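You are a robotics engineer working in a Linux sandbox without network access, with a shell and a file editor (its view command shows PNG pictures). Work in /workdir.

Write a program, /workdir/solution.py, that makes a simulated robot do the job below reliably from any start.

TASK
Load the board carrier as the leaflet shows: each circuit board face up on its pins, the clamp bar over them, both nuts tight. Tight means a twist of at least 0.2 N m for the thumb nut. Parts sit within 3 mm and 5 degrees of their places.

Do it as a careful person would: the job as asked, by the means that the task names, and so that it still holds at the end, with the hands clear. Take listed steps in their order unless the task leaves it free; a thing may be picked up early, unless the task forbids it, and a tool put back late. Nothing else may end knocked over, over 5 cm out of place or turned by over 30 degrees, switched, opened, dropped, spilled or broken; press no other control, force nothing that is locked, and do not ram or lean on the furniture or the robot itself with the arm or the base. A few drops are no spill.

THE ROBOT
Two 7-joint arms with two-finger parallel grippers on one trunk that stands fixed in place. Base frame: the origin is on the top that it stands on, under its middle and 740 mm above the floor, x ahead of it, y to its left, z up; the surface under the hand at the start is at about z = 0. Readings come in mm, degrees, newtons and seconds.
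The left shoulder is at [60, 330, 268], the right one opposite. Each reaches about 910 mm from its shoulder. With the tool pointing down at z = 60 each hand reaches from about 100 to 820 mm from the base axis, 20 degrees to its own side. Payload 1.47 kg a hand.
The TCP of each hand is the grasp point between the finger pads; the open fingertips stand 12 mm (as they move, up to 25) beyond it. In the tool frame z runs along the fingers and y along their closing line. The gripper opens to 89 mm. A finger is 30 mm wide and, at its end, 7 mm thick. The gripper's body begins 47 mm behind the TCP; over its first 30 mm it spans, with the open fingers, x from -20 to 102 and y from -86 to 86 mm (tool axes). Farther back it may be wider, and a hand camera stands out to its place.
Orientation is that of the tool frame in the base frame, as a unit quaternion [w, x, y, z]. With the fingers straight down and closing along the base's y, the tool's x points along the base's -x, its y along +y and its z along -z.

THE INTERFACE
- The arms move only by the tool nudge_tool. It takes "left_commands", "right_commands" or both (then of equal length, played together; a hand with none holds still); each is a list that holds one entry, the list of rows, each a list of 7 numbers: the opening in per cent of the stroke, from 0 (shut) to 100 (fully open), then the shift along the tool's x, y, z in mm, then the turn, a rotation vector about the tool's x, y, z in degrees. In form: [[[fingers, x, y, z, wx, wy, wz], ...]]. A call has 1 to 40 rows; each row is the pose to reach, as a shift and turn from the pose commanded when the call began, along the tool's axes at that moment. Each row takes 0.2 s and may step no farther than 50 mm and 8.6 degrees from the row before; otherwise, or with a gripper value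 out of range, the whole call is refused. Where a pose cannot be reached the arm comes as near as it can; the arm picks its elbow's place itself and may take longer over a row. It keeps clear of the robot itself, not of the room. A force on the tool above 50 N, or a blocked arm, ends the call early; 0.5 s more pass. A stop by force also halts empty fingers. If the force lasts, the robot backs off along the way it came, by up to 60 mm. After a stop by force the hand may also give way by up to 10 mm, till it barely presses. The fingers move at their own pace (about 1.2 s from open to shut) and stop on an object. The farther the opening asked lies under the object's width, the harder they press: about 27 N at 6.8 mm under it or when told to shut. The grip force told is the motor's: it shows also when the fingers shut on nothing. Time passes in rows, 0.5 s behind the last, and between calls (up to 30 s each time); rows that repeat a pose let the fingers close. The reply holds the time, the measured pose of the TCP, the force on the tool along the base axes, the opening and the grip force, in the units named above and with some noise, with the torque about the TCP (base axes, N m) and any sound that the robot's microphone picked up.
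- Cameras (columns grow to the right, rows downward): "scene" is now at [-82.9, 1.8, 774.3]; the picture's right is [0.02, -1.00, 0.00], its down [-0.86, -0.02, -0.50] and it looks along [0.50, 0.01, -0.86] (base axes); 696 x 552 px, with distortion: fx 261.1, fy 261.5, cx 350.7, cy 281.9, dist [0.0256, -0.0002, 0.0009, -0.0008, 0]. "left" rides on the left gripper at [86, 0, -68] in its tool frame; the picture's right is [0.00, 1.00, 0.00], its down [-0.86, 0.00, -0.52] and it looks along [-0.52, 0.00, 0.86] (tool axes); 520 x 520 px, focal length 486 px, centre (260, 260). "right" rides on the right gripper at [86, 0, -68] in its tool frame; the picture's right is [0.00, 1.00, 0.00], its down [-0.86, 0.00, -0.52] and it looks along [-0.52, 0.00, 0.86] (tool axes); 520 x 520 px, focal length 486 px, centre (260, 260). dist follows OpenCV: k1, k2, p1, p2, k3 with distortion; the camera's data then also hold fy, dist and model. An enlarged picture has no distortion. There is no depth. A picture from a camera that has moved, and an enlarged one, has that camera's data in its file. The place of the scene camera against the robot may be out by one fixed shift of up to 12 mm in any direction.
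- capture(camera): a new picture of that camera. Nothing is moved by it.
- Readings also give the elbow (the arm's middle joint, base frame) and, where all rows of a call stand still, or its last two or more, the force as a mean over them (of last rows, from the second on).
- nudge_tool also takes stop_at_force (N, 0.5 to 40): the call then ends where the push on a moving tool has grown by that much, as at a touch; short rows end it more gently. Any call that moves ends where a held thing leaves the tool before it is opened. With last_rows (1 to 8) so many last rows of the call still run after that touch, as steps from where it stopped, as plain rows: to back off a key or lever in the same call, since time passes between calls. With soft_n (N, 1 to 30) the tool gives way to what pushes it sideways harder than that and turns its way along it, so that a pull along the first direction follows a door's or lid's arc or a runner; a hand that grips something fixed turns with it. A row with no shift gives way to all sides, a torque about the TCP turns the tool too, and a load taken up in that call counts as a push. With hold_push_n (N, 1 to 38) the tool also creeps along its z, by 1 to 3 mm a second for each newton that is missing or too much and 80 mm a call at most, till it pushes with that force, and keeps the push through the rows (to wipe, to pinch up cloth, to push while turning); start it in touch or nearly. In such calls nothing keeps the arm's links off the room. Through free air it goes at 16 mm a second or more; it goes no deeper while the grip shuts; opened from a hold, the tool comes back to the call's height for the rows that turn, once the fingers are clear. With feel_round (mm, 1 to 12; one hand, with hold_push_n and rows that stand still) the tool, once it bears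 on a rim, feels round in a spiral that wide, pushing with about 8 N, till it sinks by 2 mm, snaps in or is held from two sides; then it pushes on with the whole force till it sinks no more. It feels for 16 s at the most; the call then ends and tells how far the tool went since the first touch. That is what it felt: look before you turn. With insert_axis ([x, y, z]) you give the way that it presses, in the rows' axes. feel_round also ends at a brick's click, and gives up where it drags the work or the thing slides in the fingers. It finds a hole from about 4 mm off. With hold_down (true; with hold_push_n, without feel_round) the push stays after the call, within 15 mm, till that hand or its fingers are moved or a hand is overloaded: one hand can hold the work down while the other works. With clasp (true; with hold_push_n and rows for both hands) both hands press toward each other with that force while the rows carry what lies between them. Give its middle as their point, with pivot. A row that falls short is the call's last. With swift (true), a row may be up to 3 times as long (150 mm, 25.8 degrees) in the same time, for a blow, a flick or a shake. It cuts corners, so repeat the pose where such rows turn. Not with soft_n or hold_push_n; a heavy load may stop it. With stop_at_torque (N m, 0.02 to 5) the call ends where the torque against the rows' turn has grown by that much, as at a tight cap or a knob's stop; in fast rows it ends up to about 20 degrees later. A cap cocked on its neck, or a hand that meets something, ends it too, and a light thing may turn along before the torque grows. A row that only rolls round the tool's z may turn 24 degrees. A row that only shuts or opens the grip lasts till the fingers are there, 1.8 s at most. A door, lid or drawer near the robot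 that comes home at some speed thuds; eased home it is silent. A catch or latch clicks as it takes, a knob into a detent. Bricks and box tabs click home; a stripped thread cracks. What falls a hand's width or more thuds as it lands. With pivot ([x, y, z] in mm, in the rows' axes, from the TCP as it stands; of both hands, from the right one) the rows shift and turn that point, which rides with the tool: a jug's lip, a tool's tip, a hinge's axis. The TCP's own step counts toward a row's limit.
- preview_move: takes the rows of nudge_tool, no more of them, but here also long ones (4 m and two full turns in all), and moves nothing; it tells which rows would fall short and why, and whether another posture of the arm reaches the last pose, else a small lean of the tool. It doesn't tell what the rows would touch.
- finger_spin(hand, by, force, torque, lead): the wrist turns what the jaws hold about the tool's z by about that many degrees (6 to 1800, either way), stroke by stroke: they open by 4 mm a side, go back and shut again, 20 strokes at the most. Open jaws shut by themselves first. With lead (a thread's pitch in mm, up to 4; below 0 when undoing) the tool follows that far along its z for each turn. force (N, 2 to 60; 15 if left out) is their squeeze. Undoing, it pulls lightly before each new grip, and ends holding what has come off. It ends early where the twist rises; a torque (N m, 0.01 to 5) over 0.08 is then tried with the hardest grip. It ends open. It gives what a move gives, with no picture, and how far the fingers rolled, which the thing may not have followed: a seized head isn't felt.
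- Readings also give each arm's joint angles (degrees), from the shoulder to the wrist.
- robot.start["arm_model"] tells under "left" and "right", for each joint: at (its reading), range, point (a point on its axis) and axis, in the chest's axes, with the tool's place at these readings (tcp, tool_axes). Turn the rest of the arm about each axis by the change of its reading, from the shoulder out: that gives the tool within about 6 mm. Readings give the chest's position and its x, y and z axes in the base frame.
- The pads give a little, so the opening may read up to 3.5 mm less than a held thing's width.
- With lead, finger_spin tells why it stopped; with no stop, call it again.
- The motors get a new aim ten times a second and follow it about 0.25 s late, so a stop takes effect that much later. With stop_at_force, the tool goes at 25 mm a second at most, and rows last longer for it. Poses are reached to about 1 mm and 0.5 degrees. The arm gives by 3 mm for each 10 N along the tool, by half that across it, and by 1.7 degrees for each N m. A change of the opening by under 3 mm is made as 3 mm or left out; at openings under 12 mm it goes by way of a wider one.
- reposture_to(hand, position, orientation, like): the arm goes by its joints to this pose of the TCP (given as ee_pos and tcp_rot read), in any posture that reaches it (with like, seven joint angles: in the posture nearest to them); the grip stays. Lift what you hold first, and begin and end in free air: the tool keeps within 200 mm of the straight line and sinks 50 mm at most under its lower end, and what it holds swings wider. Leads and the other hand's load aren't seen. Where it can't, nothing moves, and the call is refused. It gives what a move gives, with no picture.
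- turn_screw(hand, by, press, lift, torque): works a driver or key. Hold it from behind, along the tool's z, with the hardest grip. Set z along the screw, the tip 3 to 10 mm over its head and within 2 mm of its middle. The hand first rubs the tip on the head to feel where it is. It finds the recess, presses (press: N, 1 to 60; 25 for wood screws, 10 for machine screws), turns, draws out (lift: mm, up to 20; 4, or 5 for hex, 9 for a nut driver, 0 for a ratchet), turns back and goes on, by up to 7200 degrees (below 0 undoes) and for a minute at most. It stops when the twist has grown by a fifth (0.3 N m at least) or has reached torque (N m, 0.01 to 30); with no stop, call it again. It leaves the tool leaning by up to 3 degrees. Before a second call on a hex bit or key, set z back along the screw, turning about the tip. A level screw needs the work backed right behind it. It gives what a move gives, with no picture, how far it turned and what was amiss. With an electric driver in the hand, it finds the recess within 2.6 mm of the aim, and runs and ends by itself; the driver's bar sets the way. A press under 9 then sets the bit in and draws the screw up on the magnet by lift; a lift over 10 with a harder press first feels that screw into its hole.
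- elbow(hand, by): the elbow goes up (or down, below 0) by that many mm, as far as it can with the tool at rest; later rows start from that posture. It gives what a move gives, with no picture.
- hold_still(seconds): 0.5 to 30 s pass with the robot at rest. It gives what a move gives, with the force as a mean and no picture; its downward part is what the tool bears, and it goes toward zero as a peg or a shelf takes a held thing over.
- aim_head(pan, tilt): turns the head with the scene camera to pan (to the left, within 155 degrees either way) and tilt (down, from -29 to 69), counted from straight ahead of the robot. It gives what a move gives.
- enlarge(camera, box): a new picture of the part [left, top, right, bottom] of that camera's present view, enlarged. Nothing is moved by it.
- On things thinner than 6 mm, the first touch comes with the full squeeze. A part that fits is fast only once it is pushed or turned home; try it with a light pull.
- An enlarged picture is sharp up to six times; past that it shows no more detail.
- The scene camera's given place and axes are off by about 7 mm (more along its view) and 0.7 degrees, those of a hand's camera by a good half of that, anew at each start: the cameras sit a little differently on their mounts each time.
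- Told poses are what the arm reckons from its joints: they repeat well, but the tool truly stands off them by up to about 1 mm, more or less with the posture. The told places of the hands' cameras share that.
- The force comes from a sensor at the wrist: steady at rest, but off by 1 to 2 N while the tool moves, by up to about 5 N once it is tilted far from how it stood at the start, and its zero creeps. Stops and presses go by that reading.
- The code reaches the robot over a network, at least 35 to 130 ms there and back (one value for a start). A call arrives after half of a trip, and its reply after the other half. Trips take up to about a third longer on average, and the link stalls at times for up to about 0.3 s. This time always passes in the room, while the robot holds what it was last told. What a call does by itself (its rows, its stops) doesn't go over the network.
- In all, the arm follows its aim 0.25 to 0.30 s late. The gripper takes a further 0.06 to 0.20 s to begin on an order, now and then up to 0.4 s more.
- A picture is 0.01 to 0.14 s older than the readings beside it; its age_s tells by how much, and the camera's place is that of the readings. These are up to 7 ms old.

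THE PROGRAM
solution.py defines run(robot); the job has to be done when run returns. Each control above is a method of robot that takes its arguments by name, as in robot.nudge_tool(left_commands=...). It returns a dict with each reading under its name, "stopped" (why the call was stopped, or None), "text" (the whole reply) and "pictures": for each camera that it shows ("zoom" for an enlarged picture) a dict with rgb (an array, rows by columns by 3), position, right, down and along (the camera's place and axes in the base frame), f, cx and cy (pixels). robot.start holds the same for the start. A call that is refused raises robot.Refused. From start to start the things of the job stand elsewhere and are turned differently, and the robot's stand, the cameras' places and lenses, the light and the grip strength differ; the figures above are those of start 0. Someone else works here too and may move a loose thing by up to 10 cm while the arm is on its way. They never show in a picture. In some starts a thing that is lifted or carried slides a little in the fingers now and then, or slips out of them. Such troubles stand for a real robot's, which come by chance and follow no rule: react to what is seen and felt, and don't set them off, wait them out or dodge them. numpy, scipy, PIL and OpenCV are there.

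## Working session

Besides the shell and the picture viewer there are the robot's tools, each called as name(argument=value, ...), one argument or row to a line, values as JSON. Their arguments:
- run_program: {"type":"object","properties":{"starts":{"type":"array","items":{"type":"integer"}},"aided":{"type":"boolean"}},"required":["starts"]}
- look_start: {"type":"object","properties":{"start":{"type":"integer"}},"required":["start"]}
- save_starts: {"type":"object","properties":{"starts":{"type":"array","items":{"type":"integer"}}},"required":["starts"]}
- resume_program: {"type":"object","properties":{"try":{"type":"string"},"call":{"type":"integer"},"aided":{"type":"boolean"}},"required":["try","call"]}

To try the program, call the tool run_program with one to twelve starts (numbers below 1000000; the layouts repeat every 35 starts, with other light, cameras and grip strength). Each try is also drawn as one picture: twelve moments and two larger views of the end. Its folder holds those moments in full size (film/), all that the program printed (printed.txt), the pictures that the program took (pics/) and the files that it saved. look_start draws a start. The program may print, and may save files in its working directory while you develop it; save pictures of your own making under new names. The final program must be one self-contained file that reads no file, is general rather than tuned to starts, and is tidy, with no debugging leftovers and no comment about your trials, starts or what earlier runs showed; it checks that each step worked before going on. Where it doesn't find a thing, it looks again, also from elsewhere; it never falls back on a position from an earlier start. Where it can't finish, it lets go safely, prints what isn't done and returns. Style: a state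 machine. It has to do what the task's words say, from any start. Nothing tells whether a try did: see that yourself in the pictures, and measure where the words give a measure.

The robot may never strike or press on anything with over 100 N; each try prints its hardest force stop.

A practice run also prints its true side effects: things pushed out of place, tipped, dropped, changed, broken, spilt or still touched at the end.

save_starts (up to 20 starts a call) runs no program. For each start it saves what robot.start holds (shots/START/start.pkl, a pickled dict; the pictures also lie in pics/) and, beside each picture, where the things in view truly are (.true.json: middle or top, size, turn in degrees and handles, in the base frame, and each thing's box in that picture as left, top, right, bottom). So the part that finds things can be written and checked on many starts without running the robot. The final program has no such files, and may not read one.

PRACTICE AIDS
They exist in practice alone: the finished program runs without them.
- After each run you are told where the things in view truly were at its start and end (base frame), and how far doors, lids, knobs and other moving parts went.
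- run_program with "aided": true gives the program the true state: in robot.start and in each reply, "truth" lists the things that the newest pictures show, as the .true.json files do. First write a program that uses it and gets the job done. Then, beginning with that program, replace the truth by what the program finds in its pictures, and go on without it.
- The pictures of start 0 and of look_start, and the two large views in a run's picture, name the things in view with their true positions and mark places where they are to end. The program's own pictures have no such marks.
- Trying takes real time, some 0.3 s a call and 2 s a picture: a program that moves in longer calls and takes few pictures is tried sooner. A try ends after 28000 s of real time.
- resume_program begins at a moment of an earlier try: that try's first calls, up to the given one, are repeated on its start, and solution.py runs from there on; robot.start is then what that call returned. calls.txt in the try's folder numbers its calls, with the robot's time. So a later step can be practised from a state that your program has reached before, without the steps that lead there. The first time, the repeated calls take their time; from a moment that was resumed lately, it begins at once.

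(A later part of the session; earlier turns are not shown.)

```bash
cd /workdir; sed -n 421,816p dev/p4.py
```

```text
        waiting = [part for part in self.parts if not part.done] + [nut for nut in self.nuts if not nut.tight]
        if not waiting:
            return State.FINISH
        self.part = waiting[0]
        if self.part is self.bar and not self.reviewed:
            return State.REVIEW
        if self.part.done:
            self.part.note(self.seat(self.part), self.part.kind)
        return State.APPROACH if self.part.seen else State.HUNT

    def on_stud(self, pose):
        return (self.part.form == 'nut' and apart(pose, self.seat(self.part)) < 9
                and tilt_of(pose) < 10 and BAR_TOP + 12 < pose[2, 3] < STUD_TOP + 25)

    def stroke_cost(self, arm, width, posture):
        """What it costs that a nut can't be turned far from this posture."""
        return -arm.free_roll(1, width + PLAY, posture) / 100

    def plan_delivery(self, arm, in_hand, width, goal, near):
        """The best plan for bringing the part, held thus, over a goal, and the pose it would get there."""
        choices, load = [], self.part.load(in_hand)
        for pose in self.part.alike(goal):
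            plan = arm.plan(visit(pose @ inverse(in_hand), -30), width + PLAY, load, near)
            if plan:
                plan.cost += abs(plan.posture[6] - near[6]) / 200
                plan.cost += self.stroke_cost(arm, width, plan.posture) if self.on_stud(goal) else 0
                choices.append((plan, pose))
        return min(choices, key=lambda choice: choice[0].cost, default=(None, None))

    def staging_place(self):
        return raised(self.seat(self.bar), NUT_TALL)

    def grips(self):
        """For each yaw and lean of the hand the best grip on the part, and its cost; the cheapest first."""
        part, handling, ground, best = self.part, self.part.handling, self.ground(), []
        tried = [way for way, place in self.tried if apart(place, part.place) < 8]
        for yaw, lean in product(handling.yaws, [0] if self.on_stud(part.place) else handling.leans):
            grips = [part.grip((yaw, lean, shift), ground) for shift in handling.shifts]
            best.append(min([(grip.cost + 5 * tried.count(grip.way), grip) for grip in grips], key=itemgetter(0)))
        return sorted((pair for pair in best if pair[0] < np.inf), key=itemgetter(0))

    def onward_cost(self, arm, grip, posture):
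        """What it costs to go on with the part from this grip and posture."""
        part = self.part
        if part.handling.flip:
            return 0.0
        if self.on_stud(part.place):
            return self.stroke_cost(arm, grip.width, posture)
        goal = self.staging_place() if part.kind == 'nut' and grip.way[1] else self.seat(part)
        plan, _ = self.plan_delivery(arm, inverse(grip.pose), grip.width, goal, posture)
        return plan.cost if plan else np.inf

    def plan_pick(self):
        """Which arm takes the part, with what grip and by what plan. Dearer grips count only if need be."""
        part, choices, enough = self.part, [], np.inf
        for cost, grip in self.grips():
            if cost > enough:
                break
            grasp = part.place @ grip.pose
            for arm in self.arms:
                plan = arm.plan(visit(grasp, part.handling.aside), grip.width + PLAY)
                onward = self.onward_cost(arm, grip, plan.posture) if plan else np.inf
                if onward < np.inf:
                    effort = apart(grasp, arm.base) / 300 + 0.3 * (arm is not self.arm)
                    choices.append((cost + plan.cost + onward + effort, arm, grip, plan))
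                    enough = min(enough, cost + max(plan.cost - 4, 1))
        if not choices:
            raise self.doubt('seems out of reach')
        dbg('print', 'pick', [(round(float(c[0]), 1), c[1].side, c[2].way, round(float(c[2].cost), 1)) for c in sorted(choices, key=itemgetter(0))[:4]])
        return min(choices, key=itemgetter(0))[1:]

    def approach(self):
        """Go over the part and take a close look."""
        part, expected, form = self.part, self.part.place, self.part.form
        if len(self.tried) > MOST_TRIES:
            return State.FINISH
        self.arm, self.grip, plan = self.plan_pick()
        self.tried.append((self.grip.way, expected))
        self.arm.set_opening(self.grip.width + PLAY)
        self.arm.travel(plan)
        view = self.arm.look()
        if not self.sight(view, expected, 25):
            raise self.doubt("isn't where it was")
        if not part.shape.period:
            part.place = pose_at(*part.place[:3, 3], yaw_of(expected))
        part.place = min(part.alike(part.place), key=lambda pose: abs(wrap(yaw_of(pose) - yaw_of(expected))))
        if part.form != form or max(part.off(part.place, expected)) > 12:
            return State.APPROACH
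        if part.kind != 'nut' and part.off(part.place, self.seat(part))[0] < 5 and self.is_seated(view):
            return State.VERIFY
        planned, self.grip = self.grip, part.grip(self.grip.way, self.ground())
        return State.GRASP if self.grip.cost < planned.cost + 2 else State.APPROACH

    def grasp(self):
        arm, part, grip, handling = self.arm, self.part, self.grip, self.part.handling
        grasp = part.place @ grip.pose
        arm.glide(grasp @ pose_at(z=-24))
        if arm.move(grasp @ pose_at(z=2.5 * grip.grounded), 3, stop_at_force=4):
            arm.move(raised(arm.aim, -2))   # so that the tips stay down as they close
        view = arm.look()
        sighting = fit(part.shape, part.place, [view], handling.lying, 4.0)
        dbg('fit', 'between', part.shape, sighting, view)
        if sighting.score < handling.fair or part.off(sighting.pose, part.place)[0] > 4:
            raise Setback(f'the {part.name} has been moved')
        self.in_hand = inverse(arm.pose) @ part.place
        self.in_hand[1, 3] = 0
        corners = carry(inverse(self.in_hand), [(x, 0, tip_reach(grip.width)) for x in (-15, 15)])
        dbg('print', 'bite', -corners[:, 2].min())
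        if -corners[:, 2].min() < handling.least - 2:
            raise Setback(f"the fingers can't get down beside the {part.name}")
        self.squeeze()
        if self.on_stud(part.place):
            return State.WIND
        arm.load = part.load(self.in_hand)
        if arm.move(raised(arm.aim, 14), 5, stop_at_force=30 if grip.grounded else 7):
            arm.load = arm.load[:0]
            raise Setback(f"the {part.name} doesn't come free")
        arm.glide(arm.aim @ pose_at(z=12 - LOOK_HEIGHT), 12)
        if handling.flip:
            return State.TURN_OVER
        return State.STAGE if part.kind == 'nut' and tilt_of(self.in_hand) > 3 else State.CARRY

    def is_gripped(self):
        return abs(self.arm.opening - self.grip.width) < 4

    def squeeze(self):
        self.free_twist = self.arm.reading('ft_torque')[2]
        self.arm.set_opening(self.grip.width - PLAY)
        if not self.is_gripped():
            raise Setback(f"the {self.part.name} isn't between the fingers")

    def let_go(self):
        self.arm.set_opening(self.grip.width + PLAY)
        self.arm.load = self.arm.load[:0]
        self.arm.glide(self.arm.aim @ pose_at(z=-LOOK_HEIGHT))

    # ------------------------------------------------------------ fitting

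    def bring(self, goal):
        """Carry the part over a goal. Gives the pose that it is to get there."""
        plan, pose = self.plan_delivery(self.arm, self.in_hand, self.grip.width, goal, self.arm.posture)
        if plan is None:
            raise Setback(f"the {self.part.name} can't be brought to its place")
        self.arm.travel(plan)
        return pose

    def lower(self, goal, entry):
        """Lower the held part to a goal till it touches. Gives how far over the goal it stays."""
        target = goal @ inverse(self.in_hand)
        self.arm.glide(raised(target, entry + 4))
        self.arm.move(raised(target, -2.5), 1.5, stop_at_force=5)
        if not self.is_gripped():
            raise Setback(f'the {self.part.name} has slipped out')
        height = (self.arm.pose @ self.in_hand)[2, 3] - goal[2, 3]
        dbg('print', 'height', height)
        return height

    def measure_hold(self, view):
        """See how the part now sits in the fingers."""
        part, held = self.part, None
        unusual = self.grip.grounded or self.grip.endwise
        for slide, reach in product([0] if part.kind == 'bar' else [0, 5, -5, 10, -10], (1.8, 4.0, 9.0)):
            start = self.arm.pose @ pose_at(x=slide) @ self.in_hand
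            sighting = fit(part.shape, start, [view], ANYHOW if unusual else part.handling.gripped, reach)
            if held is None or sighting.score > held.score + 0.04:
                held = sighting
        dbg('fit', 'held', part.shape, held, view)
        dbg('print', 'slid', as_step(inverse(self.arm.pose @ self.in_hand) @ held.pose))
        if held.score < part.handling.fair or not self.is_gripped():
            raise Setback(f"the {part.name} isn't seen in the hand")
        self.in_hand = inverse(self.arm.pose) @ held.pose
        view.hide(carry(held.pose, part.shape.corners(2)))

    def measure_carrier(self, view):
        sighting = fit(self.carrier_shape(), self.carrier, [view], RESTING, 6.0)
        dbg('fit', 'carrier', self.carrier_shape(), sighting, view)
        if sighting.score < 0.55:
            raise Setback("the carrier isn't where it was")
        self.carrier = level(sighting.pose, sighting.pose[2, 3])

    def carry(self):
        self.bring(self.seat(self.part))
        return State.INSERT

    def insert(self):
        arm, part = self.arm, self.part
        view = arm.look()
        self.measure_hold(view)
        self.measure_carrier(view)
        if part.kind == 'nut' and (tilt_of(self.in_hand) > 4 or abs(self.in_hand[0, 3]) > 2):
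            return State.STAGE
        heading = yaw_of(arm.pose @ self.in_hand)
        seat = min(part.alike(self.seat(part)), key=lambda pose: abs(wrap(yaw_of(pose) - heading)))
        height = self.lower(seat, part.handling.entry)
        if part.kind == 'nut':
            if not 1.5 < height < part.handling.entry + 2.5:
                raise Setback(f"the {part.name} doesn't find its stud")
            arm.move(raised(arm.aim, -0.8))
            part.place, arm.load = raised(seat, height), arm.load[:0]
            return State.WIND
        # Held by its ends, a board stops with a finger on its pad, and slides down its pins by itself.
        enough = part.handling.entry + 2 if self.grip.endwise else SEATED
        if height > enough:
            self.measure_hold(arm.look())
            height = (arm.pose @ self.in_hand)[2, 3] - seat[2, 3]
        for x, y, yaw in FEELS:
            if height > enough:
                height = self.lower(seat @ pose_at(x, y, 0, yaw), height - 2)
        if height > enough:
            raise Setback(f"the {part.name} doesn't go down")
        self.let_go()
        part.place = seat
        return State.VERIFY

    def set_down(self, goal):
        pose = self.bring(goal)
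        self.lower(pose, 8)
        self.let_go()
        self.part.place = pose

    def stage(self):
        """Set a nut that is held askew down on the bar, to take it again upright."""
        self.set_down(self.staging_place())
        return State.APPROACH

    def clear_spots(self):
        """The places on the bench where there is room for the part, the nearest first."""
        ground, radius, (_, _, right, left) = self.ground(), max(self.part.shape.size) / 2 + 25, self.bench()
        spots = [pose_at(x, y) for x in range(200, 640, 40) for y in np.arange(right + 120, left - 80, 40)]
        spots = [spot for spot in spots if self.rig.room.clearance(np.r_[spot[:3, 3], radius + 30][None]) > 0
                 and ground.depths(grid(around(spot, radius), 2.0, 8).reshape(-1, 3)).max() < 0]
        return sorted(spots, key=lambda spot: apart(spot, self.arm.aim))

    def plan_tipping(self):
        """Where the hand tips the held part over, just above a clear spot, and the plan for getting there."""
        arm, part, choices = self.arm, self.part, []
        leaning = FINGERS_DOWN @ turned(part.handling.flip)
        held = leaning @ self.in_hand
        leaning = pose_at(*-held[:2, 3], max(-carry(held, part.shape.corners())[:, 2].min(), 20)) @ leaning
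        spots = [spot @ pose_at(yaw=yaw) for spot in self.clear_spots()[:20] for yaw in range(0, 360, 45)]
        for spot in part.alike(level(part.home, 0)) if part is self.bar else spots:
            for gap in (-2, 8, 18, 30):
                pose = raised(spot, gap) @ leaning
                plan = arm.plan([raised(pose, LOOK_HEIGHT), pose], STROKE, arm.load)
                if plan:
                    way = min(arm.way_cost([arm.posture, plan.posture]), 30)
                    choices.append((plan.cost + way + gap + apart(pose, arm.aim) / 150, plan, pose))
                    break
        if not choices:
            raise Setback(f'there is no room to turn the {part.name} over')
        dbg('print', 'tipping', [(round(float(c[0]), 1), round(c[1].cost, 1), c[2][:3, 3].round(), c[1].posture.round()) for c in sorted(choices, key=itemgetter(0))[:3]])
        return sorted(choices, key=itemgetter(0))[self.setbacks % len(choices)][1:]

    def turn_over(self):
        """Tip a part that lies the wrong way over, by leaning the hand far, and let it go."""
        arm, part = self.arm, self.part
        plan, pose = self.plan_tipping()
        arm.travel(plan)
        arm.glide(raised(pose, 16))
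        arm.move(pose, 2, stop_at_force=4)
        part.place, part.seen = level(arm.pose @ self.in_hand, HANDLING[part.kind].tops[0]), False
        arm.set_opening(self.grip.width + 2 * PLAY)
        arm.load = arm.load[:0]
        arm.glide(raised(arm.aim @ pose_at(z=-20), 3))
        arm.rise(SAFE_HEIGHT)
        return State.HUNT

    def is_seated(self, view):
        part = self.part
        sighting = fit(part.shape, part.place, [view], part.handling.lying, 6.0)
        if sighting.score > part.handling.fair:
            view = view.without([carry(sighting.pose, part.shape.corners(2))])
        self.measure_carrier(view)
        distance, angle = part.off(sighting.pose, self.seat(part))
        dbg('fit', 'placed', part.shape, sighting, view)
        dbg('print', 'placed', distance, angle, sighting.pose[2, 3] - self.seat(part)[2, 3])
        return (sighting.score > part.handling.fair and angle < 3.5
                and distance < {'nut': 3.5, 'bar': 6.0}.get(part.kind, 2.5))

    def verify(self):
        if not self.is_seated(self.arm.look()):
            self.part.tight = False
            raise Setback(f"the {self.part.name} isn't in its seat")
        self.part.done, self.setbacks, self.misses, self.tried = True, 0, [], []
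        return State.CHOOSE

    # ------------------------------------------------------------ the nuts

    def regrip(self):
        """Open, roll back as far as there is room, and take the nut again."""
        arm, opening = self.arm, self.grip.width + PLAY
        arm.set_opening(opening)
        back = arm.free_roll(-1, opening, arm.posture)
        if back < 10 or arm.roll(-back)[1]:
            raise Setback(f'there is no room to turn the {self.part.name}')
        self.squeeze()

    def screw(self, limit, target):
        """Turn the nut on, by `limit` degrees at most, till its twist reaches the target.

        Strokes are long while it runs free and short once it bears. Fingers that ride up over its lobes
        under a firm twist have given all that they can. Gives the angle, and whether the nut got there.
        """
        arm, gone, bearing_till = self.arm, 0.0, 25.0 * self.part.done
        twists, narrowest = [], arm.opening
        while gone < limit - 1:
            room = min(arm.free_roll(1, self.grip.width + PLAY, arm.posture), limit - gone)
            if room < min(15, limit - gone):
                self.regrip()
                narrowest = arm.opening
                continue
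            if gone < bearing_till:
                angle, stopped = arm.roll(min(room, 6), PITCH)
            else:
                angle, stopped = arm.roll(room, PITCH, stop_at_torque=SNUG)
            if not self.is_gripped():
                raise Setback(f'the {self.part.name} has left the fingers')
            gone += max(angle, 1)
            twists.append(arm.reading('ft_torque')[2] - self.free_twist)
            narrowest = min(narrowest, arm.opening)
            if twists[-1] >= target or (arm.opening > narrowest + 1 and np.sum(np.array(twists[-5:]) > FIRM) > 1):
                return gone, True
            if stopped or twists[-1] > SNUG / 2:
                bearing_till = gone + 25
        return gone, False

    def wind(self):
        """Start the first nut, run the second one down, then tighten the two in turn."""
        nut, other = self.part, self.nuts[self.part is self.nuts[0]]
        turns_left = (nut.place[2, 3] - self.seat(nut)[2, 3]) / PITCH
        if not other.done:
            # A nut that is run down alone levers the bar off the other stud.
            self.screw(360 * min(4.5, turns_left - 1.5), SNUG)
        else:
            gone, home = self.screw(360 * (turns_left + 3), TIGHT if nut.done else SNUG)
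            dbg('print', 'wound', gone, home)
            if not home:
                raise Setback(f"the {nut.name} doesn't get tight")
            nut.tight, other.tight = nut.done, other.tight and gone < 75
        nut.place = self.arm.pose @ self.in_hand
        self.let_go()
        return State.VERIFY

    # ------------------------------------------------------------ when something goes wrong

    def is_carrying(self):
        return self.arm is not None and len(self.arm.load) > 0 and self.is_gripped()

    def withdraw(self):
        """Take the hand up, open unless it still carries the part."""
        arm = self.arm
        if not self.is_carrying():
            if len(arm.load):
                self.part.place = level(arm.pose @ self.in_hand, self.part.handling.tops[0])
                self.part.seen = False
                arm.load = arm.load[:0]
            if self.grip and arm.opening < self.grip.width + PLAY - 2:
                arm.set_opening(self.grip.width + PLAY)
        arm.rise(SAFE_HEIGHT)

    def recover(self):
        if self.arm:
            self.withdraw()
        if self.is_carrying() and self.setbacks % 2:
            return State.TURN_OVER if self.part.handling.flip else State.CARRY
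        if self.is_carrying():
            return State.PUT_BACK
        return State.APPROACH if self.part and self.part.seen and self.setbacks % 3 else State.SURVEY

    def put_back(self):
        """Set the part down where it was taken or where it first lay, else on a clear spot."""
        arm, part = self.arm, self.part
        spots = [level(spot, part.shape.size[2]) @ pose_at(yaw=yaw_of(arm.aim @ self.in_hand))
                 for spot in self.clear_spots()]
        goals = [place for place in (part.place, part.home) if tilt_of(place) < 3] + spots
        self.set_down(next((goal for goal in goals if self.plan_delivery(
            arm, self.in_hand, self.grip.width, goal, arm.posture)[0]), part.home))
        self.reviewed = False
        return State.SURVEY

    def finish(self):
        """Set down what is still held, take the hands away and tell what isn't done."""
        steps = [self.withdraw] if self.arm else []
        steps += [self.put_back] if self.is_carrying() else []
        for step in steps + [arm.park for arm in self.arms]:
            try:
                step()
            except Setback as setback:
                print(f'finish: {setback}')
        undone = [f"the {part.name} isn't in place" for part in self.parts if not part.done]
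        undone += [f"the {nut.name} isn't tight" for nut in self.nuts if nut.done and not nut.tight]
        print('Not done: ' + '; '.join(undone) if undone else 'The carrier is loaded.')


def run(robot):
    Job(robot).run()
```

```bash
cd /workdir; grep -n "STATE\|isn't\|reach" runs/030_start166/log.txt | sed -n '75,200p' | cut -c1-160; ls runs/030_start166 | head -100; cat runs/030_start166/printed.txt | tail -40
```

```text
431:STATE CHOOSE second nut t=456 call 272
432:STATE APPROACH second nut t=456 call 272
433:approach: the second nut seems out of reach
434:STATE RECOVER second nut t=456 call 272
435:STATE SURVEY second nut t=456 call 272
437:STATE LOCATE second nut t=456 call 276
439:STATE CHOOSE second nut t=456 call 276
440:STATE HUNT second nut t=456 call 276
466:STATE APPROACH second nut t=504 call 300
467:approach: the second nut seems out of reach
468:STATE RECOVER second nut t=504 call 300
469:STATE SURVEY second nut t=504 call 300
472:STATE LOCATE second nut t=508 call 305
474:STATE CHOOSE second nut t=508 call 305
475:STATE APPROACH second nut t=508 call 305
476:approach: the second nut seems out of reach
477:STATE RECOVER second nut t=508 call 305
478:STATE SURVEY second nut t=508 call 305
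480:STATE LOCATE second nut t=508 call 309
482:STATE CHOOSE second nut t=508 call 309
483:STATE HUNT second nut t=508 call 309
493:STATE APPROACH second nut t=523 call 317
500:STATE APPROACH second nut t=534 call 321
506:approach: the second nut isn't where it was
507:STATE RECOVER second nut t=544 call 325
508:STATE SURVEY second nut t=544 call 325
511:STATE LOCATE second nut t=549 call 330
513:STATE CHOOSE second nut t=549 call 330
514:STATE APPROACH second nut t=549 call 330
515:approach: the second nut seems out of reach
516:STATE RECOVER second nut t=549 call 330
517:STATE SURVEY second nut t=549 call 330
519:STATE LOCATE second nut t=549 call 334
521:STATE CHOOSE second nut t=549 call 334
522:STATE HUNT second nut t=549 call 334
537:STATE APPROACH second nut t=573 call 347
538:approach: the second nut seems out of reach
539:STATE RECOVER second nut t=573 call 347
540:STATE SURVEY second nut t=573 call 347
543:STATE LOCATE second nut t=578 call 352
545:STATE CHOOSE second nut t=578 call 352
546:STATE APPROACH second nut t=578 call 352
547:approach: the second nut seems out of reach
548:STATE RECOVER second nut t=578 call 352
549:STATE SURVEY second nut t=578 call 352
551:STATE LOCATE second nut t=578 call 356
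553:STATE CHOOSE second nut t=578 call 356
554:STATE HUNT second nut t=578 call 356
574:STATE APPROACH second nut t=612 call 374
580:approach: the second nut isn't where it was
581:STATE RECOVER second nut t=622 call 378
582:STATE SURVEY second nut t=622 call 378
585:STATE LOCATE second nut t=627 call 383
587:STATE CHOOSE second nut t=627 call 383
588:STATE APPROACH second nut t=627 call 383
589:approach: the second nut seems out of reach
590:STATE RECOVER second nut t=627 call 383
591:STATE SURVEY second nut t=627 call 383
593:STATE LOCATE second nut t=627 call 387
595:STATE CHOOSE second nut t=627 call 387
596:STATE HUNT second nut t=627 call 387
607:STATE APPROACH second nut t=644 call 396
608:approach: the second nut seems out of reach
609:STATE RECOVER second nut t=644 call 396
610:STATE SURVEY second nut t=644 call 396
613:STATE LOCATE second nut t=650 call 401
615:STATE CHOOSE second nut t=650 call 401
616:STATE APPROACH second nut t=650 call 401
617:approach: the second nut seems out of reach
618:STATE RECOVER second nut t=650 call 401
619:STATE SURVEY second nut t=650 call 401
621:STATE LOCATE second nut t=650 call 405
623:STATE CHOOSE second nut t=650 call 405
624:STATE HUNT second nut t=650 call 405
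634:STATE APPROACH second nut t=664 call 413
635:approach: the second nut seems out of reach
636:STATE FINISH second nut t=664 call 413
638:Not done: the second nut isn't in place; the first nut isn't tight
calls.txt
film
film.png
job000.pkl
job007.pkl
job032.pkl
job036.pkl
job042.pkl
job044.pkl
job049.pkl
job050.pkl
job054.pkl
job060.pkl
job062.pkl
job067.pkl
job068.pkl
job073.pkl
job079.pkl
job081.pkl
job086.pkl
job087.pkl
job092.pkl
job098.pkl
job100.pkl
job105.pkl
job106.pkl
job111.pkl
job117.pkl
job119.pkl
job124.pkl
job125.pkl
job131.pkl
job137.pkl
job139.pkl
job144.pkl
job145.pkl
job150.pkl
job156.pkl
job158.pkl
job163.pkl
job164.pkl
job168.pkl
job174.pkl
job176.pkl
job181.pkl
job182.pkl
job187.pkl
job191.pkl
job197.pkl
job199.pkl
job207.pkl
job208.pkl
job213.pkl
job219.pkl
job221.pkl
job225.pkl
job253.pkl
job254.pkl
job263.pkl
job267.pkl
job272.pkl
job276.pkl
job300.pkl
job305.pkl
job309.pkl
job317.pkl
job321.pkl
job325.pkl
job330.pkl
job334.pkl
job347.pkl
job352.pkl
job356.pkl
job374.pkl
job378.pkl
job383.pkl
job387.pkl
job396.pkl
job401.pkl
job405.pkl
job413.pkl
log.txt
pics
printed.txt
solution.py
v001_scene.pkl
v002_scene.pkl
v003_scene.pkl
v003_scene_carrier.jpg
v004_scene.pkl
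v005_right.pkl
v005_right_carrier.jpg
v006_right.pkl
v007_right.pkl
v008_right.pkl
v009_left.pkl
v009_left_carrier.jpg
v010_left.pkl
v011_left.pkl
v012_left.pkl
approach: the second nut isn't where it was
approach: the second nut seems out of reach
approach: the second nut seems out of reach
approach: the second nut seems out of reach
approach: the second nut isn't where it was
approach: the second nut seems out of reach
approach: the second nut seems out of reach
approach: the second nut seems out of reach
approach: the second nut isn't where it was
approach: the second nut seems out of reach
approach: the second nut seems out of reach
approach: the second nut seems out of reach
approach: the second nut seems out of reach
Not done: the second nut isn't in place; the first nut isn't tight
```

```bash
cd /workdir; cat dev/dbg.py; cat dev/off.py; cat dev/load.py
```

```text
# dev only
import pickle as _pickle
_n, _cands = [0], []
np.set_printoptions(precision=2, suppress=True, linewidth=200)
_log = open('log.txt', 'w')
def _p(*a):
    print(*a, file=_log, flush=True)
_print = print
def print(*a, **k):
    if not k:
        _print(*a, file=_log, flush=True)
    _print(*a, **k)
def dbg(what, *a):
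    if what == 'print':
        _p('  ', *a)
    elif what == 'state':
        _p('STATE', a[0].name, a[1].part.name if a[1].part else '', 't=%.0f' % a[1].rig.readings['clock'], 'call', getattr(a[1].rig, '_calls', 0))
        if not hasattr(a[1].rig, '_calls'):
            rig = a[1].rig; rig._calls = 0; old = rig.call
            def call(control, **k):
                r = old(control, **k); rig._calls += 1
                if (r.get('stopped') and 'changed by as much' not in r['stopped']) or 'sound' in r.get('text', '').lower() or 'heard' in r.get('text', '').lower():
                    _p('   TEXT', control, [l for l in r['text'].split('\n') if not l.startswith(('left_', 'right_', 'chest', 'head', 'clock', 'left joints', 'right joints'))])
                return r
            rig.call = call
        try:
            j = a[1]
            _pickle.dump({k: v for k, v in j.__dict__.items() if k not in ('rig', 'scene', 'arm', 'arms', 'boards', 'bar', 'nuts')} | dict(grip=j.grip and dict(j.grip.__dict__),
                readings={k: v for k, v in j.rig.readings.items() if k not in ('pictures', 'truth')}, state=a[0].name, arm=j.arm and j.arm.side, room=j.rig.room.__dict__,
                arms={s: {k: v for k, v in m.__dict__.items() if k not in ("rig", "chain")} for s, m in j.rig.arms.items()},
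                model={s: m.chain.__dict__ for s, m in j.rig.arms.items()},
                parts=[dict(p.__dict__) for p in j.parts], part=j.part and [p is j.part for p in j.parts].index(True)),
                open('job%03d.pkl' % j.rig._calls, 'wb'))
        except Exception as e:
            _p('no dump', e)
    elif what == 'go':
        arm, q, pose, r = a
        _p('   go', arm.side, pose[:3, 3].round(), 'q', q.round(), 'dq', np.abs(arm.posture - q).max().round(1), 'err', as_step(inverse(pose) @ arm.pose), r['stopped'] or '')
    elif what == 'move':
        arm, t, r = a
        _p('   move', t[:3, 3].round(1), 'err', np.r_[arm.pose[:3, 3] - t[:3, 3], as_step(inverse(t) @ arm.pose)[3:]], 'F', arm.reading('ft_force'), 'T', arm.reading('ft_torque'), 'o', arm.opening, (r['stopped'] or '')[:70], '' if r['stopped'] or np.linalg.norm(arm.pose[:3, 3] - t[:3, 3]) < 4 else [l for l in r['text'].split('\n') if not l.startswith(('left_', 'right_', 'chest', 'head', 'clock', 'left joints', 'right joints'))])
    elif what == 'roll':
        arm, ang, r = a
        _p('   roll %.0f' % ang, arm.pose[:3, 3], 'tilt %.2f' % tilt_of(arm.pose), 'o', arm.opening, arm.reading('grip_force'), 'F', arm.reading('ft_force'), 'T', arm.reading('ft_torque'), 'q', arm.posture.round(), (r['stopped'] or '')[:120])
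    elif what == 'grip':
        arm, o, r = a
        _p('   grip', o, '->', arm.opening, arm.reading('grip_force'), 'F', arm.reading('ft_force'), r['stopped'] or '')
    elif what == 'view':
        _n[0] += 1
        v = a[1]; v.name = 'v%03d_%s' % (_n[0], a[0])
        _pickle.dump(dict(picture=v.picture, camera=v.camera, clear=np.packbits(v.clear)), open(v.name + '.pkl', 'wb'))
    elif what == 'candidate':
        _cands.append(a)
    elif what == 'sightings':
        _p('   cands', a[0].name, [(f.replace(' ', '_'), *np.round(s.pose[:3, 3]).astype(int).tolist(), round(tilt_of(s.pose)), round(float(s.score), 2), round(float(m), 2)) for f, s, m in sorted((x for x in _cands if x[1].seen > 0.45), key=lambda x: HANDLING[x[0]].handicap - x[2])[:4]]); _cands.clear()
    elif what == 'fit':
        name, shape, s, v = a
        if s is None: return
        _p('   fit', name, v.name, s.pose[:3, 3], 'yaw %.2f tilt %.2f score %.2f seen %.2f' % (yaw_of(s.pose), tilt_of(s.pose), s.score, s.seen))
        im = np.asarray(v.picture['rgb']).copy(); im[v.clear == 0] = im[v.clear == 0] // 2 + np.array([0, 30, 60], np.uint8)
        im = cv2.resize(im, None, fx=1.5, fy=1.5)
        pts, _, off, found = v.match(shape, s.pose, 0.7)
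        for p, o, f in zip(v.project(pts), off, found):
            cv2.circle(im, tuple(int(x) for x in ((p + 0.5) * 1.5 - 0.5) * 8), 10, (0, 255, 0) if f and abs(o) < 1.5 else (0, 120, 255), -1, cv2.LINE_AA, 3)
        cv2.imwrite('%s_%s.jpg' % (v.name, name), im[..., ::-1])
_view_init = View.__init__
def _init(self, picture, *a, **k):
    _view_init(self, picture, *a, **k); self.picture = picture; self.name = 'v'
View.__init__ = _init
import sys; sys.path.insert(0,'/workdir/dev')
import load
from load import *
import __main__
for _k in ('Part','Room','Sighting','Plan'): setattr(__main__,_k,getattr(load,_k))
class Fake:
    class Refused(Exception): pass
def restore(run,call,start=0,q=None):
    d=pk(f'/workdir/runs/{run}/job{call:03d}.pkl')
    f=Fake(); f.start=dict(pk(f'/workdir/shots/{start}/start.pkl'))
    job=Job(f); job.rig.room.__dict__.update(d.pop('room'))
    for s,m in d.pop('model').items(): job.rig.arms[s].chain.__dict__.update(m)
    for s,m in d.pop('arms').items(): job.rig.arms[s].__dict__.update(m)
    for p,x in zip(job.parts,d.pop('parts')): p.__dict__.update(x)
    i=d.pop('part'); job.part=None if i is None else job.parts[i]
    a=d.pop('arm'); job.arm=a and job.rig.arms[a]
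    r=d.pop('readings',None)
    d.pop('state'); job.__dict__.update(d); job.grip=job.grip and Grip(**({'endwise':False}|job.grip))
    if r: job.rig.readings=r
    else:
        for s,arm in job.rig.arms.items():
            qq=(q or {}).get(s,PARKED); pose=arm.chain.forward(np.array([qq],float))[0][0]
            f.start[s+'_joint angles']=list(qq); f.start[s+'_ee_pos']=list(pose[:3,3]); f.start[s+'_tcp_rot']=list(np.roll(Rotation.from_matrix(pose[:3,:3]).as_quat(),1)); f.start[s+'_opening']=arm.fingers*.89
    return job
import os,pickle,json,time,glob
here=os.path.dirname(os.path.abspath(__file__))
def dbg(*a,**k): pass
for _f in sorted(glob.glob(here+'/p[0-9].py')):
    exec(compile(open(_f).read(),_f,'exec'))
def pk(f): return pickle.load(open(f,'rb'))
def truth(s): return json.load(open(f'/workdir/shots/{s}/pics/000_scene.true.json'))['things']
np.set_printoptions(precision=2,suppress=True,linewidth=150)
def loadview(f):
    d=pk(f); v=View(d['picture']); v.camera=d['camera']; v.picture=d['picture']
    v.clear=np.unpackbits(d['clear'])[:v.clear.size].reshape(v.clear.shape).copy(); return v
def overlay(shape,pose,v,scale=1.5):
    im=np.asarray(v.picture['rgb']).copy(); im[v.clear==0]=im[v.clear==0]//2+np.array([0,30,60],np.uint8)
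    im=cv2.resize(im,None,fx=scale,fy=scale)
    pts,_,off,found=v.match(shape,pose,0.7)
    for p,o,f in zip(v.project(pts),off,found):
        cv2.circle(im,tuple(int(x) for x in ((p+0.5)*scale-0.5)*8),10,(0,255,0) if f and abs(o)<1.5 else (0,120,255),-1,cv2.LINE_AA,3)
    return im[...,::-1]
```

```bash
cd /workdir; sed -n '428,638p' runs/030_start166/log.txt | grep -v "^   move\|^   grip\|STATE RECOVER\|STATE SURVEY\|STATE LOCATE\|STATE CHOOSE\|fit carrier" | cut -c1-250 | head -120; grep -n "found" runs/030_start166/log.txt | head -2 | cut -c1-600
```

```text
   found [('nut', 422, -6, 0, 1.0)]
STATE APPROACH second nut t=456 call 272
approach: the second nut seems out of reach
   found [('nut', 422, -6, 0, 1.0)]
STATE HUNT second nut t=456 call 276
   go right [436. -85. 210.] q [ 83.  -4. -49. 123.  -4.  60. 116.] dq 3.5 err [-0.37  0.04  0.08 -0.1   0.24  0.18] 
   cands v069_right [('nut_leaning', 381, -93, 57, 0, 0.65, 0.59), ('nut_on_its_side', 337, -41, 38, 0, 0.52, 0.52), ('nut_on_its_side', 340, -45, 44, 0, 0.5, 0.5), ('nut_leaning', 336, -98, 56, 0, 0.59, 0.54)]
   go right [ 493. -254.  478.] q [ 70.   0. -60.  75.   0. 105.   0.] dq 4.6 err [ 0.2  -0.34 -0.04 -0.   -0.01  0.13] 
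   go left [483.  46. 210.] q [ 61.  10. -29. 110.   5.  62.  70.] dq 0.5 err [-0.04  0.39  0.5   0.11  0.05  0.14] 
   cands v070_left [('nut', 284, -55, 49, 0, 0.63, 0.62), ('nut_on_its_side', 320, 4, 54, 0, 0.59, 0.57), ('nut_leaning', 270, -1, 55, 0, 0.66, 0.62), ('nut_leaning', 306, 0, 38, 0, 0.64, 0.62)]
   go left [493. 254. 478.] q [ 70.   0. -60.  75.   0. 105.   0.] dq 10.5 err [-0.33 -0.29  0.08 -0.08  0.35 -0.24] 
   go right [347.  22. 210.] q [  87.   -2.  -36.  122.   -2.   60. -108.] dq 7.0 err [ 0.46  0.56  0.39 -0.15 -0.21 -0.08] 
   cands v071_right [('nut_leaning', 354, -43, 51, 0, 0.68, 0.68), ('nut_leaning', 352, -42, 56, 0, 0.67, 0.67), ('nut_on_its_side', 361, 9, 44, 0, 0.65, 0.59), ('nut_on_its_side', 331, 7, 58, 0, 0.6, 0.52)]
   go right [ 493. -254.  478.] q [ 70.   0. -60.  75.   0. 105.   0.] dq 17.3 err [-0.36 -0.03 -0.34  0.09  0.23  0.25] 
   go left [384.  -7. 210.] q [ 58.   1. -12. 119.   0.  60. -34.] dq 15.6 err [-0.04  0.22  0.08 -0.06 -0.07  0.08] 
   cands v072_left [('nut_leaning', 297, -1, 58, 0, 0.7, 0.7), ('nut_on_its_side', 233, 18, 49, 0, 0.53, 0.53), ('nut_leaning', 372, -37, 59, 0, 0.61, 0.53), ('nut_on_its_side', 249, -11, 57, 0, 0.47, 0.47)]
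   go left [493. 254. 478.] q [ 70.   0. -60.  75.   0. 105.   0.] dq 19.0 err [-0.48  0.04 -0.12  0.02  0.23  0.11] 
   go right [431. -61. 210.] q [ 38.  -1.  -2. 121.  -0.  60.  -4.] dq 24.2 err [ 0.38 -1.23  0.23 -0.15  0.06 -0.13] 
   cands v073_right [('nut_leaning', 305, 2, 48, 0, 0.8, 0.8), ('nut_leaning', 271, -61, 54, 0, 0.73, 0.73), ('nut_leaning', 303, 2, 46, 0, 0.78, 0.73), ('nut_leaning', 255, -8, 44, 0, 0.69, 0.69)]
   fit nut_leaning v073_right [305.04   1.98  48.46] yaw 17.89 tilt 0.00 score 0.75 seen 1.00
STATE APPROACH second nut t=504 call 300
approach: the second nut seems out of reach
   go right [ 493. -254.  478.] q [ 70.   0. -60.  75.   0. 105.   0.] dq 24.4 err [ 0.19  0.27  0.36 -0.01  0.11 -0.44] 
   found [('nut', 422, -6, 0, 1.0)]
STATE APPROACH second nut t=508 call 305
approach: the second nut seems out of reach
   found [('nut', 422, -6, 0, 1.0)]
STATE HUNT second nut t=508 call 309
   go right [497.  22. 210.] q [ 49.  19. -12.  96.   4.  65.  16.] dq 1.1 err [ 0.67  0.95 -0.11  0.09  0.13 -0.03] 
   cands v082_right [('nut_leaning', 349, -44, 54, 0, 0.65, 0.65), ('nut_on_its_side', 342, -46, 53, 0, 0.56, 0.56), ('nut_leaning', 331, -50, 35, 0, 0.65, 0.6), ('nut', 279, -3, 55, 0, 0.57, 0.55)]
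   go right [361.  46. 210.] q [ 38.   3.  14. 116.  -1.  61. -88.] dq 7.8 err [-0.09 -0.74  0.09 -0.07  0.15  0.13] 
   cands v083_right [('nut_leaning', 311, 0, 53, 0, 0.74, 0.73), ('nut_leaning', 312, 0, 52, 0, 0.72, 0.72), ('nut_leaning', 311, 1, 55, 0, 0.74, 0.71), ('nut_leaning', 360, 22, 63, 0, 0.7, 0.64)]
   fit nut_leaning v083_right [311.46   0.13  53.05] yaw 103.33 tilt 0.00 score 0.68 seen 1.00
STATE APPROACH second nut t=523 call 317
   pick [(10.2, 'right', (0, 0, 3), 8.8), (10.5, 'left', (0, 0, 3), 8.8)]
   go right [312.  -3. 119.] q [ 17.  -2.  35. 138.   1.  43. 128.] dq 26.9 err [ 0.12  0.17  0.3   0.01 -0.16 -0.17] 
   cands v084_right [('nut_on_its_side', 330, 3, 60, 0, 0.8, 0.8), ('nut_leaning', 335, 4, 61, 0, 0.64, 0.64), ('nut_on_its_side', 327, 25, 31, 0, 0.72, 0.52), ('nut_leaning', 289, -2, 54, 0, 0.54, 0.54)]
   fit nut_on_its_side v084_right [330.19   3.09  60.  ] yaw 13.46 tilt 0.00 score 0.80 seen 1.00
STATE APPROACH second nut t=534 call 321
   pick [(3.1, 'right', (0, -28, 3), 1.4), (3.5, 'left', (0, -28, 3), 1.4)]
   go right [289.  -7. 117.] q [   2.  -24.   64.  159.   -3.   15. -124.] dq 4.3 err [-0.48 -0.15 -0.07 -0.01  0.03  0.32] 
   cands v085_right [('nut_on_its_side', 330, 1, 54, 0, 0.61, 0.54), ('nut_overturned', 315, 6, 50, 0, 0.51, 0.51), ('nut_on_its_side', 340, 3, 52, 0, 0.57, 0.48), ('nut_on_its_side', 290, -5, 56, 0, 0.47, 0.47)]
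approach: the second nut isn't where it was
   go right [ 493. -254.  478.] q [ 70.   0. -60.  75.   0. 105.   0.] dq 17.3 err [-0.12  0.31 -0.04  0.11  0.    0.13] 
   found [('nut', 422, -6, 0, 1.0)]
STATE APPROACH second nut t=549 call 330
approach: the second nut seems out of reach
   found [('nut', 422, -6, 0, 1.0)]
STATE HUNT second nut t=549 call 334
   go right [382.  64. 210.] q [ 56.   8.  -6. 110.   1.  62. -70.] dq 0.4 err [ 0.52  0.08  0.29  0.2  -0.12 -0.16] 
   cands v094_right [('nut_on_its_side', 326, -50, 51, 0, 0.62, 0.62), ('nut_on_its_side', 327, -46, 57, 0, 0.62, 0.62), ('nut_leaning', 364, 11, 54, 0, 0.64, 0.64), ('nut_leaning', 365, 16, 47, 0, 0.62, 0.61)]
   go right [ 493. -254.  478.] q [ 70.   0. -60.  75.   0. 105.   0.] dq 10.4 err [-0.2   0.2  -0.34  0.24 -0.21 -0.1 ] 
   go left [382. -75. 210.] q [ 61.  10. -11. 108.   2.  62. -70.] dq 3.3 err [ 0.41 -0.28  0.18 -0.09 -0.07  0.11] 
   cands v095_left [('nut_on_its_side', 336, -48, 56, 0, 0.54, 0.48), ('nut_on_its_side', 336, -48, 57, 0, 0.54, 0.47), ('nut_leaning', 373, -85, 40, 0, 0.62, 0.52), ('nut_on_its_side', 336, -48, 58, 0, 0.54, 0.46)]
   go left [502.  -6. 210.] q [ 50.  18. -14.  98.   5.  65.  34.] dq 1.5 err [ 0.44  0.38  0.4   0.01 -0.11 -0.1 ] 
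   cands v096_left [('nut_leaning', 310, 8, 44, 0, 0.77, 0.77), ('nut_on_its_side', 307, 7, 41, 0, 0.7, 0.69), ('nut_leaning', 275, -4, 60, 0, 0.73, 0.73), ('nut_on_its_side', 304, 7, 38, 0, 0.67, 0.67)]
   fit nut_leaning v096_left [308.67   8.1   42.  ] yaw 126.74 tilt 0.00 score 0.72 seen 1.00
STATE APPROACH second nut t=573 call 347
approach: the second nut seems out of reach
   go left [493. 254. 478.] q [ 70.   0. -60.  75.   0. 105.   0.] dq 5.9 err [-0.11  0.38 -0.32 -0.19  0.36 -0.01] 
   found [('nut', 422, -6, 0, 1.0)]
STATE APPROACH second nut t=578 call 352
approach: the second nut seems out of reach
   found [('nut', 422, -6, 0, 1.0)]
STATE HUNT second nut t=578 call 356
   go left [361. -57. 210.] q [ 79.   5. -27. 114.   3.  61. -90.] dq 1.7 err [ 0.7  -0.97 -0.02 -0.11 -0.05  0.03] 
   cands v105_left [('nut_on_its_side', 333, -43, 52, 0, 0.61, 0.61), ('nut_leaning', 368, -83, 48, 0, 0.64, 0.64), ('nut_on_its_side', 333, -43, 52, 0, 0.59, 0.59), ('nut_on_its_side', 333, -44, 53, 0, 0.59, 0.58)]
   go left [493. 254. 478.] q [ 70.   0. -60.  75.   0. 105.   0.] dq 17.1 err [-0.25  0.2  -0.22  0.14  0.22 -0.24] 
   go right [497. -33. 210.] q [ 56.  13. -24. 105.   6.  63.  50.] dq 1.2 err [-0.29 -0.53  0.19 -0.21  0.16  0.04] 
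   cands v106_right [('nut_on_its_side', 305, 3, 42, 0, 0.64, 0.64), ('nut_leaning', 311, 6, 44, 0, 0.73, 0.68), ('nut_on_its_side', 322, 2, 57, 0, 0.62, 0.62), ('nut_leaning', 268, -8, 56, 0, 0.6, 0.6)]
   go right [408.  73. 210.] q [ 55.  13.  -7. 104.   2.  63. -52.] dq 3.9 err [ 0.25 -0.    0.09  0.01 -0.16  0.02] 
   cands v107_right [('nut_leaning', 363, 39, 49, 0, 0.61, 0.61), ('nut_leaning', 363, 38, 46, 0, 0.61, 0.59), ('nut_on_its_side', 334, -37, 66, 0, 0.53, 0.5), ('nut_leaning', 314, -7, 42, 0, 0.76, 0.54)]
   go right [ 493. -254.  478.] q [ 70.   0. -60.  75.   0. 105.   0.] dq 8.9 err [-0.42  0.26  0.06 -0.   -0.01  0.02] 
   go left [309.  21. 210.] q [ 55. -13.  -4. 133.  -1.  59. -88.] dq 0.3 err [ 0.17 -0.34  0.01  0.18 -0.19  0.03] 
   cands v108_left [('nut_on_its_side', 331, 1, 54, 0, 0.7, 0.7), ('nut_leaning', 344, -43, 67, 0, 0.78, 0.74), ('nut_leaning', 347, -43, 59, 0, 0.72, 0.72), ('nut_leaning', 285, -1, 48, 0, 0.67, 0.67)]
   fit nut_leaning v108_left [343.66 -42.76  66.84] yaw -168.42 tilt 0.00 score 0.69 seen 1.00
STATE APPROACH second nut t=612 call 374
   pick [(2.9, 'left', (0, -28, 3), 1.1), (3.1, 'right', (0, -28, 3), 1.1)]
   go left [386. -34. 123.] q [ 20.  25.  22. 104.  14.  70.  46.] dq 0.2 err [ 0.11 -0.11 -0.29  0.19 -0.02  0.06] 
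   cands v109_left [('nut_on_its_side', 327, -48, 63, 0, 0.53, 0.53), ('nut_leaning', 361, -42, 57, 0, 0.57, 0.57), ('nut_leaning', 335, -46, 35, 0, 0.62, 0.55), ('nut_on_its_side', 343, -42, 48, 0, 0.51, 0.49)]
approach: the second nut isn't where it was
   go left [493. 254. 478.] q [ 70.   0. -60.  75.   0. 105.   0.] dq 7.3 err [ 0.33  0.   -0.62  0.12 -0.01 -0.12] 
   found [('nut', 422, -6, 0, 1.0)]
STATE APPROACH second nut t=627 call 383
approach: the second nut seems out of reach
   found [('nut', 422, -6, 0, 1.0)]
STATE HUNT second nut t=627 call 387
   go right [483. -57. 210.] q [ 69.   9. -38. 111.   7.  62.  68.] dq 0.4 err [-0.28 -0.01  0.38  0.03 -0.25 -0.12] 
   cands v118_right [('nut_leaning', 325, -1, 62, 0, 0.68, 0.68), ('nut_on_its_side', 321, 0, 59, 0, 0.59, 0.59), ('nut_leaning', 317, -1, 46, 0, 0.64, 0.64), ('nut', 309, 9, 35, 0, 0.57, 0.57)]
   go right [ 493. -254.  478.] q [ 70.   0. -60.  75.   0. 105.   0.] dq 17.2 err [-0.68  0.01 -0.04  0.33  0.14  0.02] 
   go left [436.  73. 210.] q [ 84.  -2. -49. 122.  -2.  60. 116.] dq 14.1 err [-0.59 -0.37 -0.24  0.06 -0.23 -0.02] 
   cands v119_left [('nut_leaning', 315, -2, 45, 0, 0.77, 0.77), ('nut_on_its_side', 340, -39, 60, 0, 0.61, 0.61), ('nut_on_its_side', 320, 7, 47, 0, 0.57, 0.57), ('nut_leaning', 334, -47, 51, 0, 0.54, 0.54)]
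   fit nut_leaning v119_left [314.57  -1.68  45.35] yaw 103.76 tilt 0.00 score 0.72 seen 1.00
STATE APPROACH second nut t=644 call 396
approach: the second nut seems out of reach
   go left [493. 254. 478.] q [ 70.   0. -60.  75.   0. 105.   0.] dq 16.0 err [ 0.31 -0.1  -0.42  0.14  0.22 -0.01] 
   found [('nut', 422, -6, 0, 1.0)]
STATE APPROACH second nut t=650 call 401
approach: the second nut seems out of reach
   found [('nut', 422, -6, 0, 1.0)]
STATE HUNT second nut t=650 call 405
   go right [462.  64. 210.] q [ 53.  19. -10.  96.   4.  65. -18.] dq 1.5 err [ 0.   -0.66 -0.21  0.05 -0.1   0.26] 
   cands v128_right [('nut_on_its_side', 283, -48, 66, 0, 0.6, 0.57), ('nut_leaning', 294, -38, 69, 0, 0.68, 0.61), ('nut_leaning', 275, -55, 58, 0, 0.6, 0.6), ('nut_on_its_side', 328, 7, 51, 0, 0.54, 0.54)]
   go right [342.  -6. 210.] q [  59.   -6.  -10.  127.   -1.   59. -130.] dq 1.8 err [-0.12  0.12 -0.2  -0.23 -0.   -0.12] 
   cands v129_right [('nut_leaning', 357, 13, 54, 0, 0.85, 0.83), ('nut_leaning', 358, 13, 53, 0, 0.85, 0.82), ('nut_leaning', 352, -44, 48, 0, 0.78, 0.77), ('nut_leaning', 350, -43, 54, 0, 0.78, 0.77)]
   fit nut_leaning v129_right [357.36  13.36  53.78] yaw -169.46 tilt 0.00 score 0.78 seen 1.00
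STATE APPROACH second nut t=664 call 413
approach: the second nut seems out of reach
STATE FINISH second nut t=664 call 413
   go right [ 493. -254.  478.] q [ 70.   0. -60.  75.   0. 105.   0.] dq 28.7 err [ 0.16 -0.14 -0.14  0.23 -0.1   0.25] 
Not done: the second nut isn't in place; the first nut isn't tight
31:   found [('bar', 491, 39, 101, 1.0), ('lar', 235, 179, 79, 1.0), ('lar', 269, -229, -97, 1.0), ('nar', 260, -312, 83, 1.0), ('nar', 345, 242, -101, 1.0), ('nut', 476, 258, 0, 1.0), ('sma', 356, -324, 83, 1.0), ('sma', 251, 261, -101, 1.0), ('squ', 365, -240, 83, 1.0), ('squ', 328, 160, -101, 1.0)]
307:   found [('bar', 491, 39, 101, 1.0), ('nut', 476, 258, 0, 1.0)]
```

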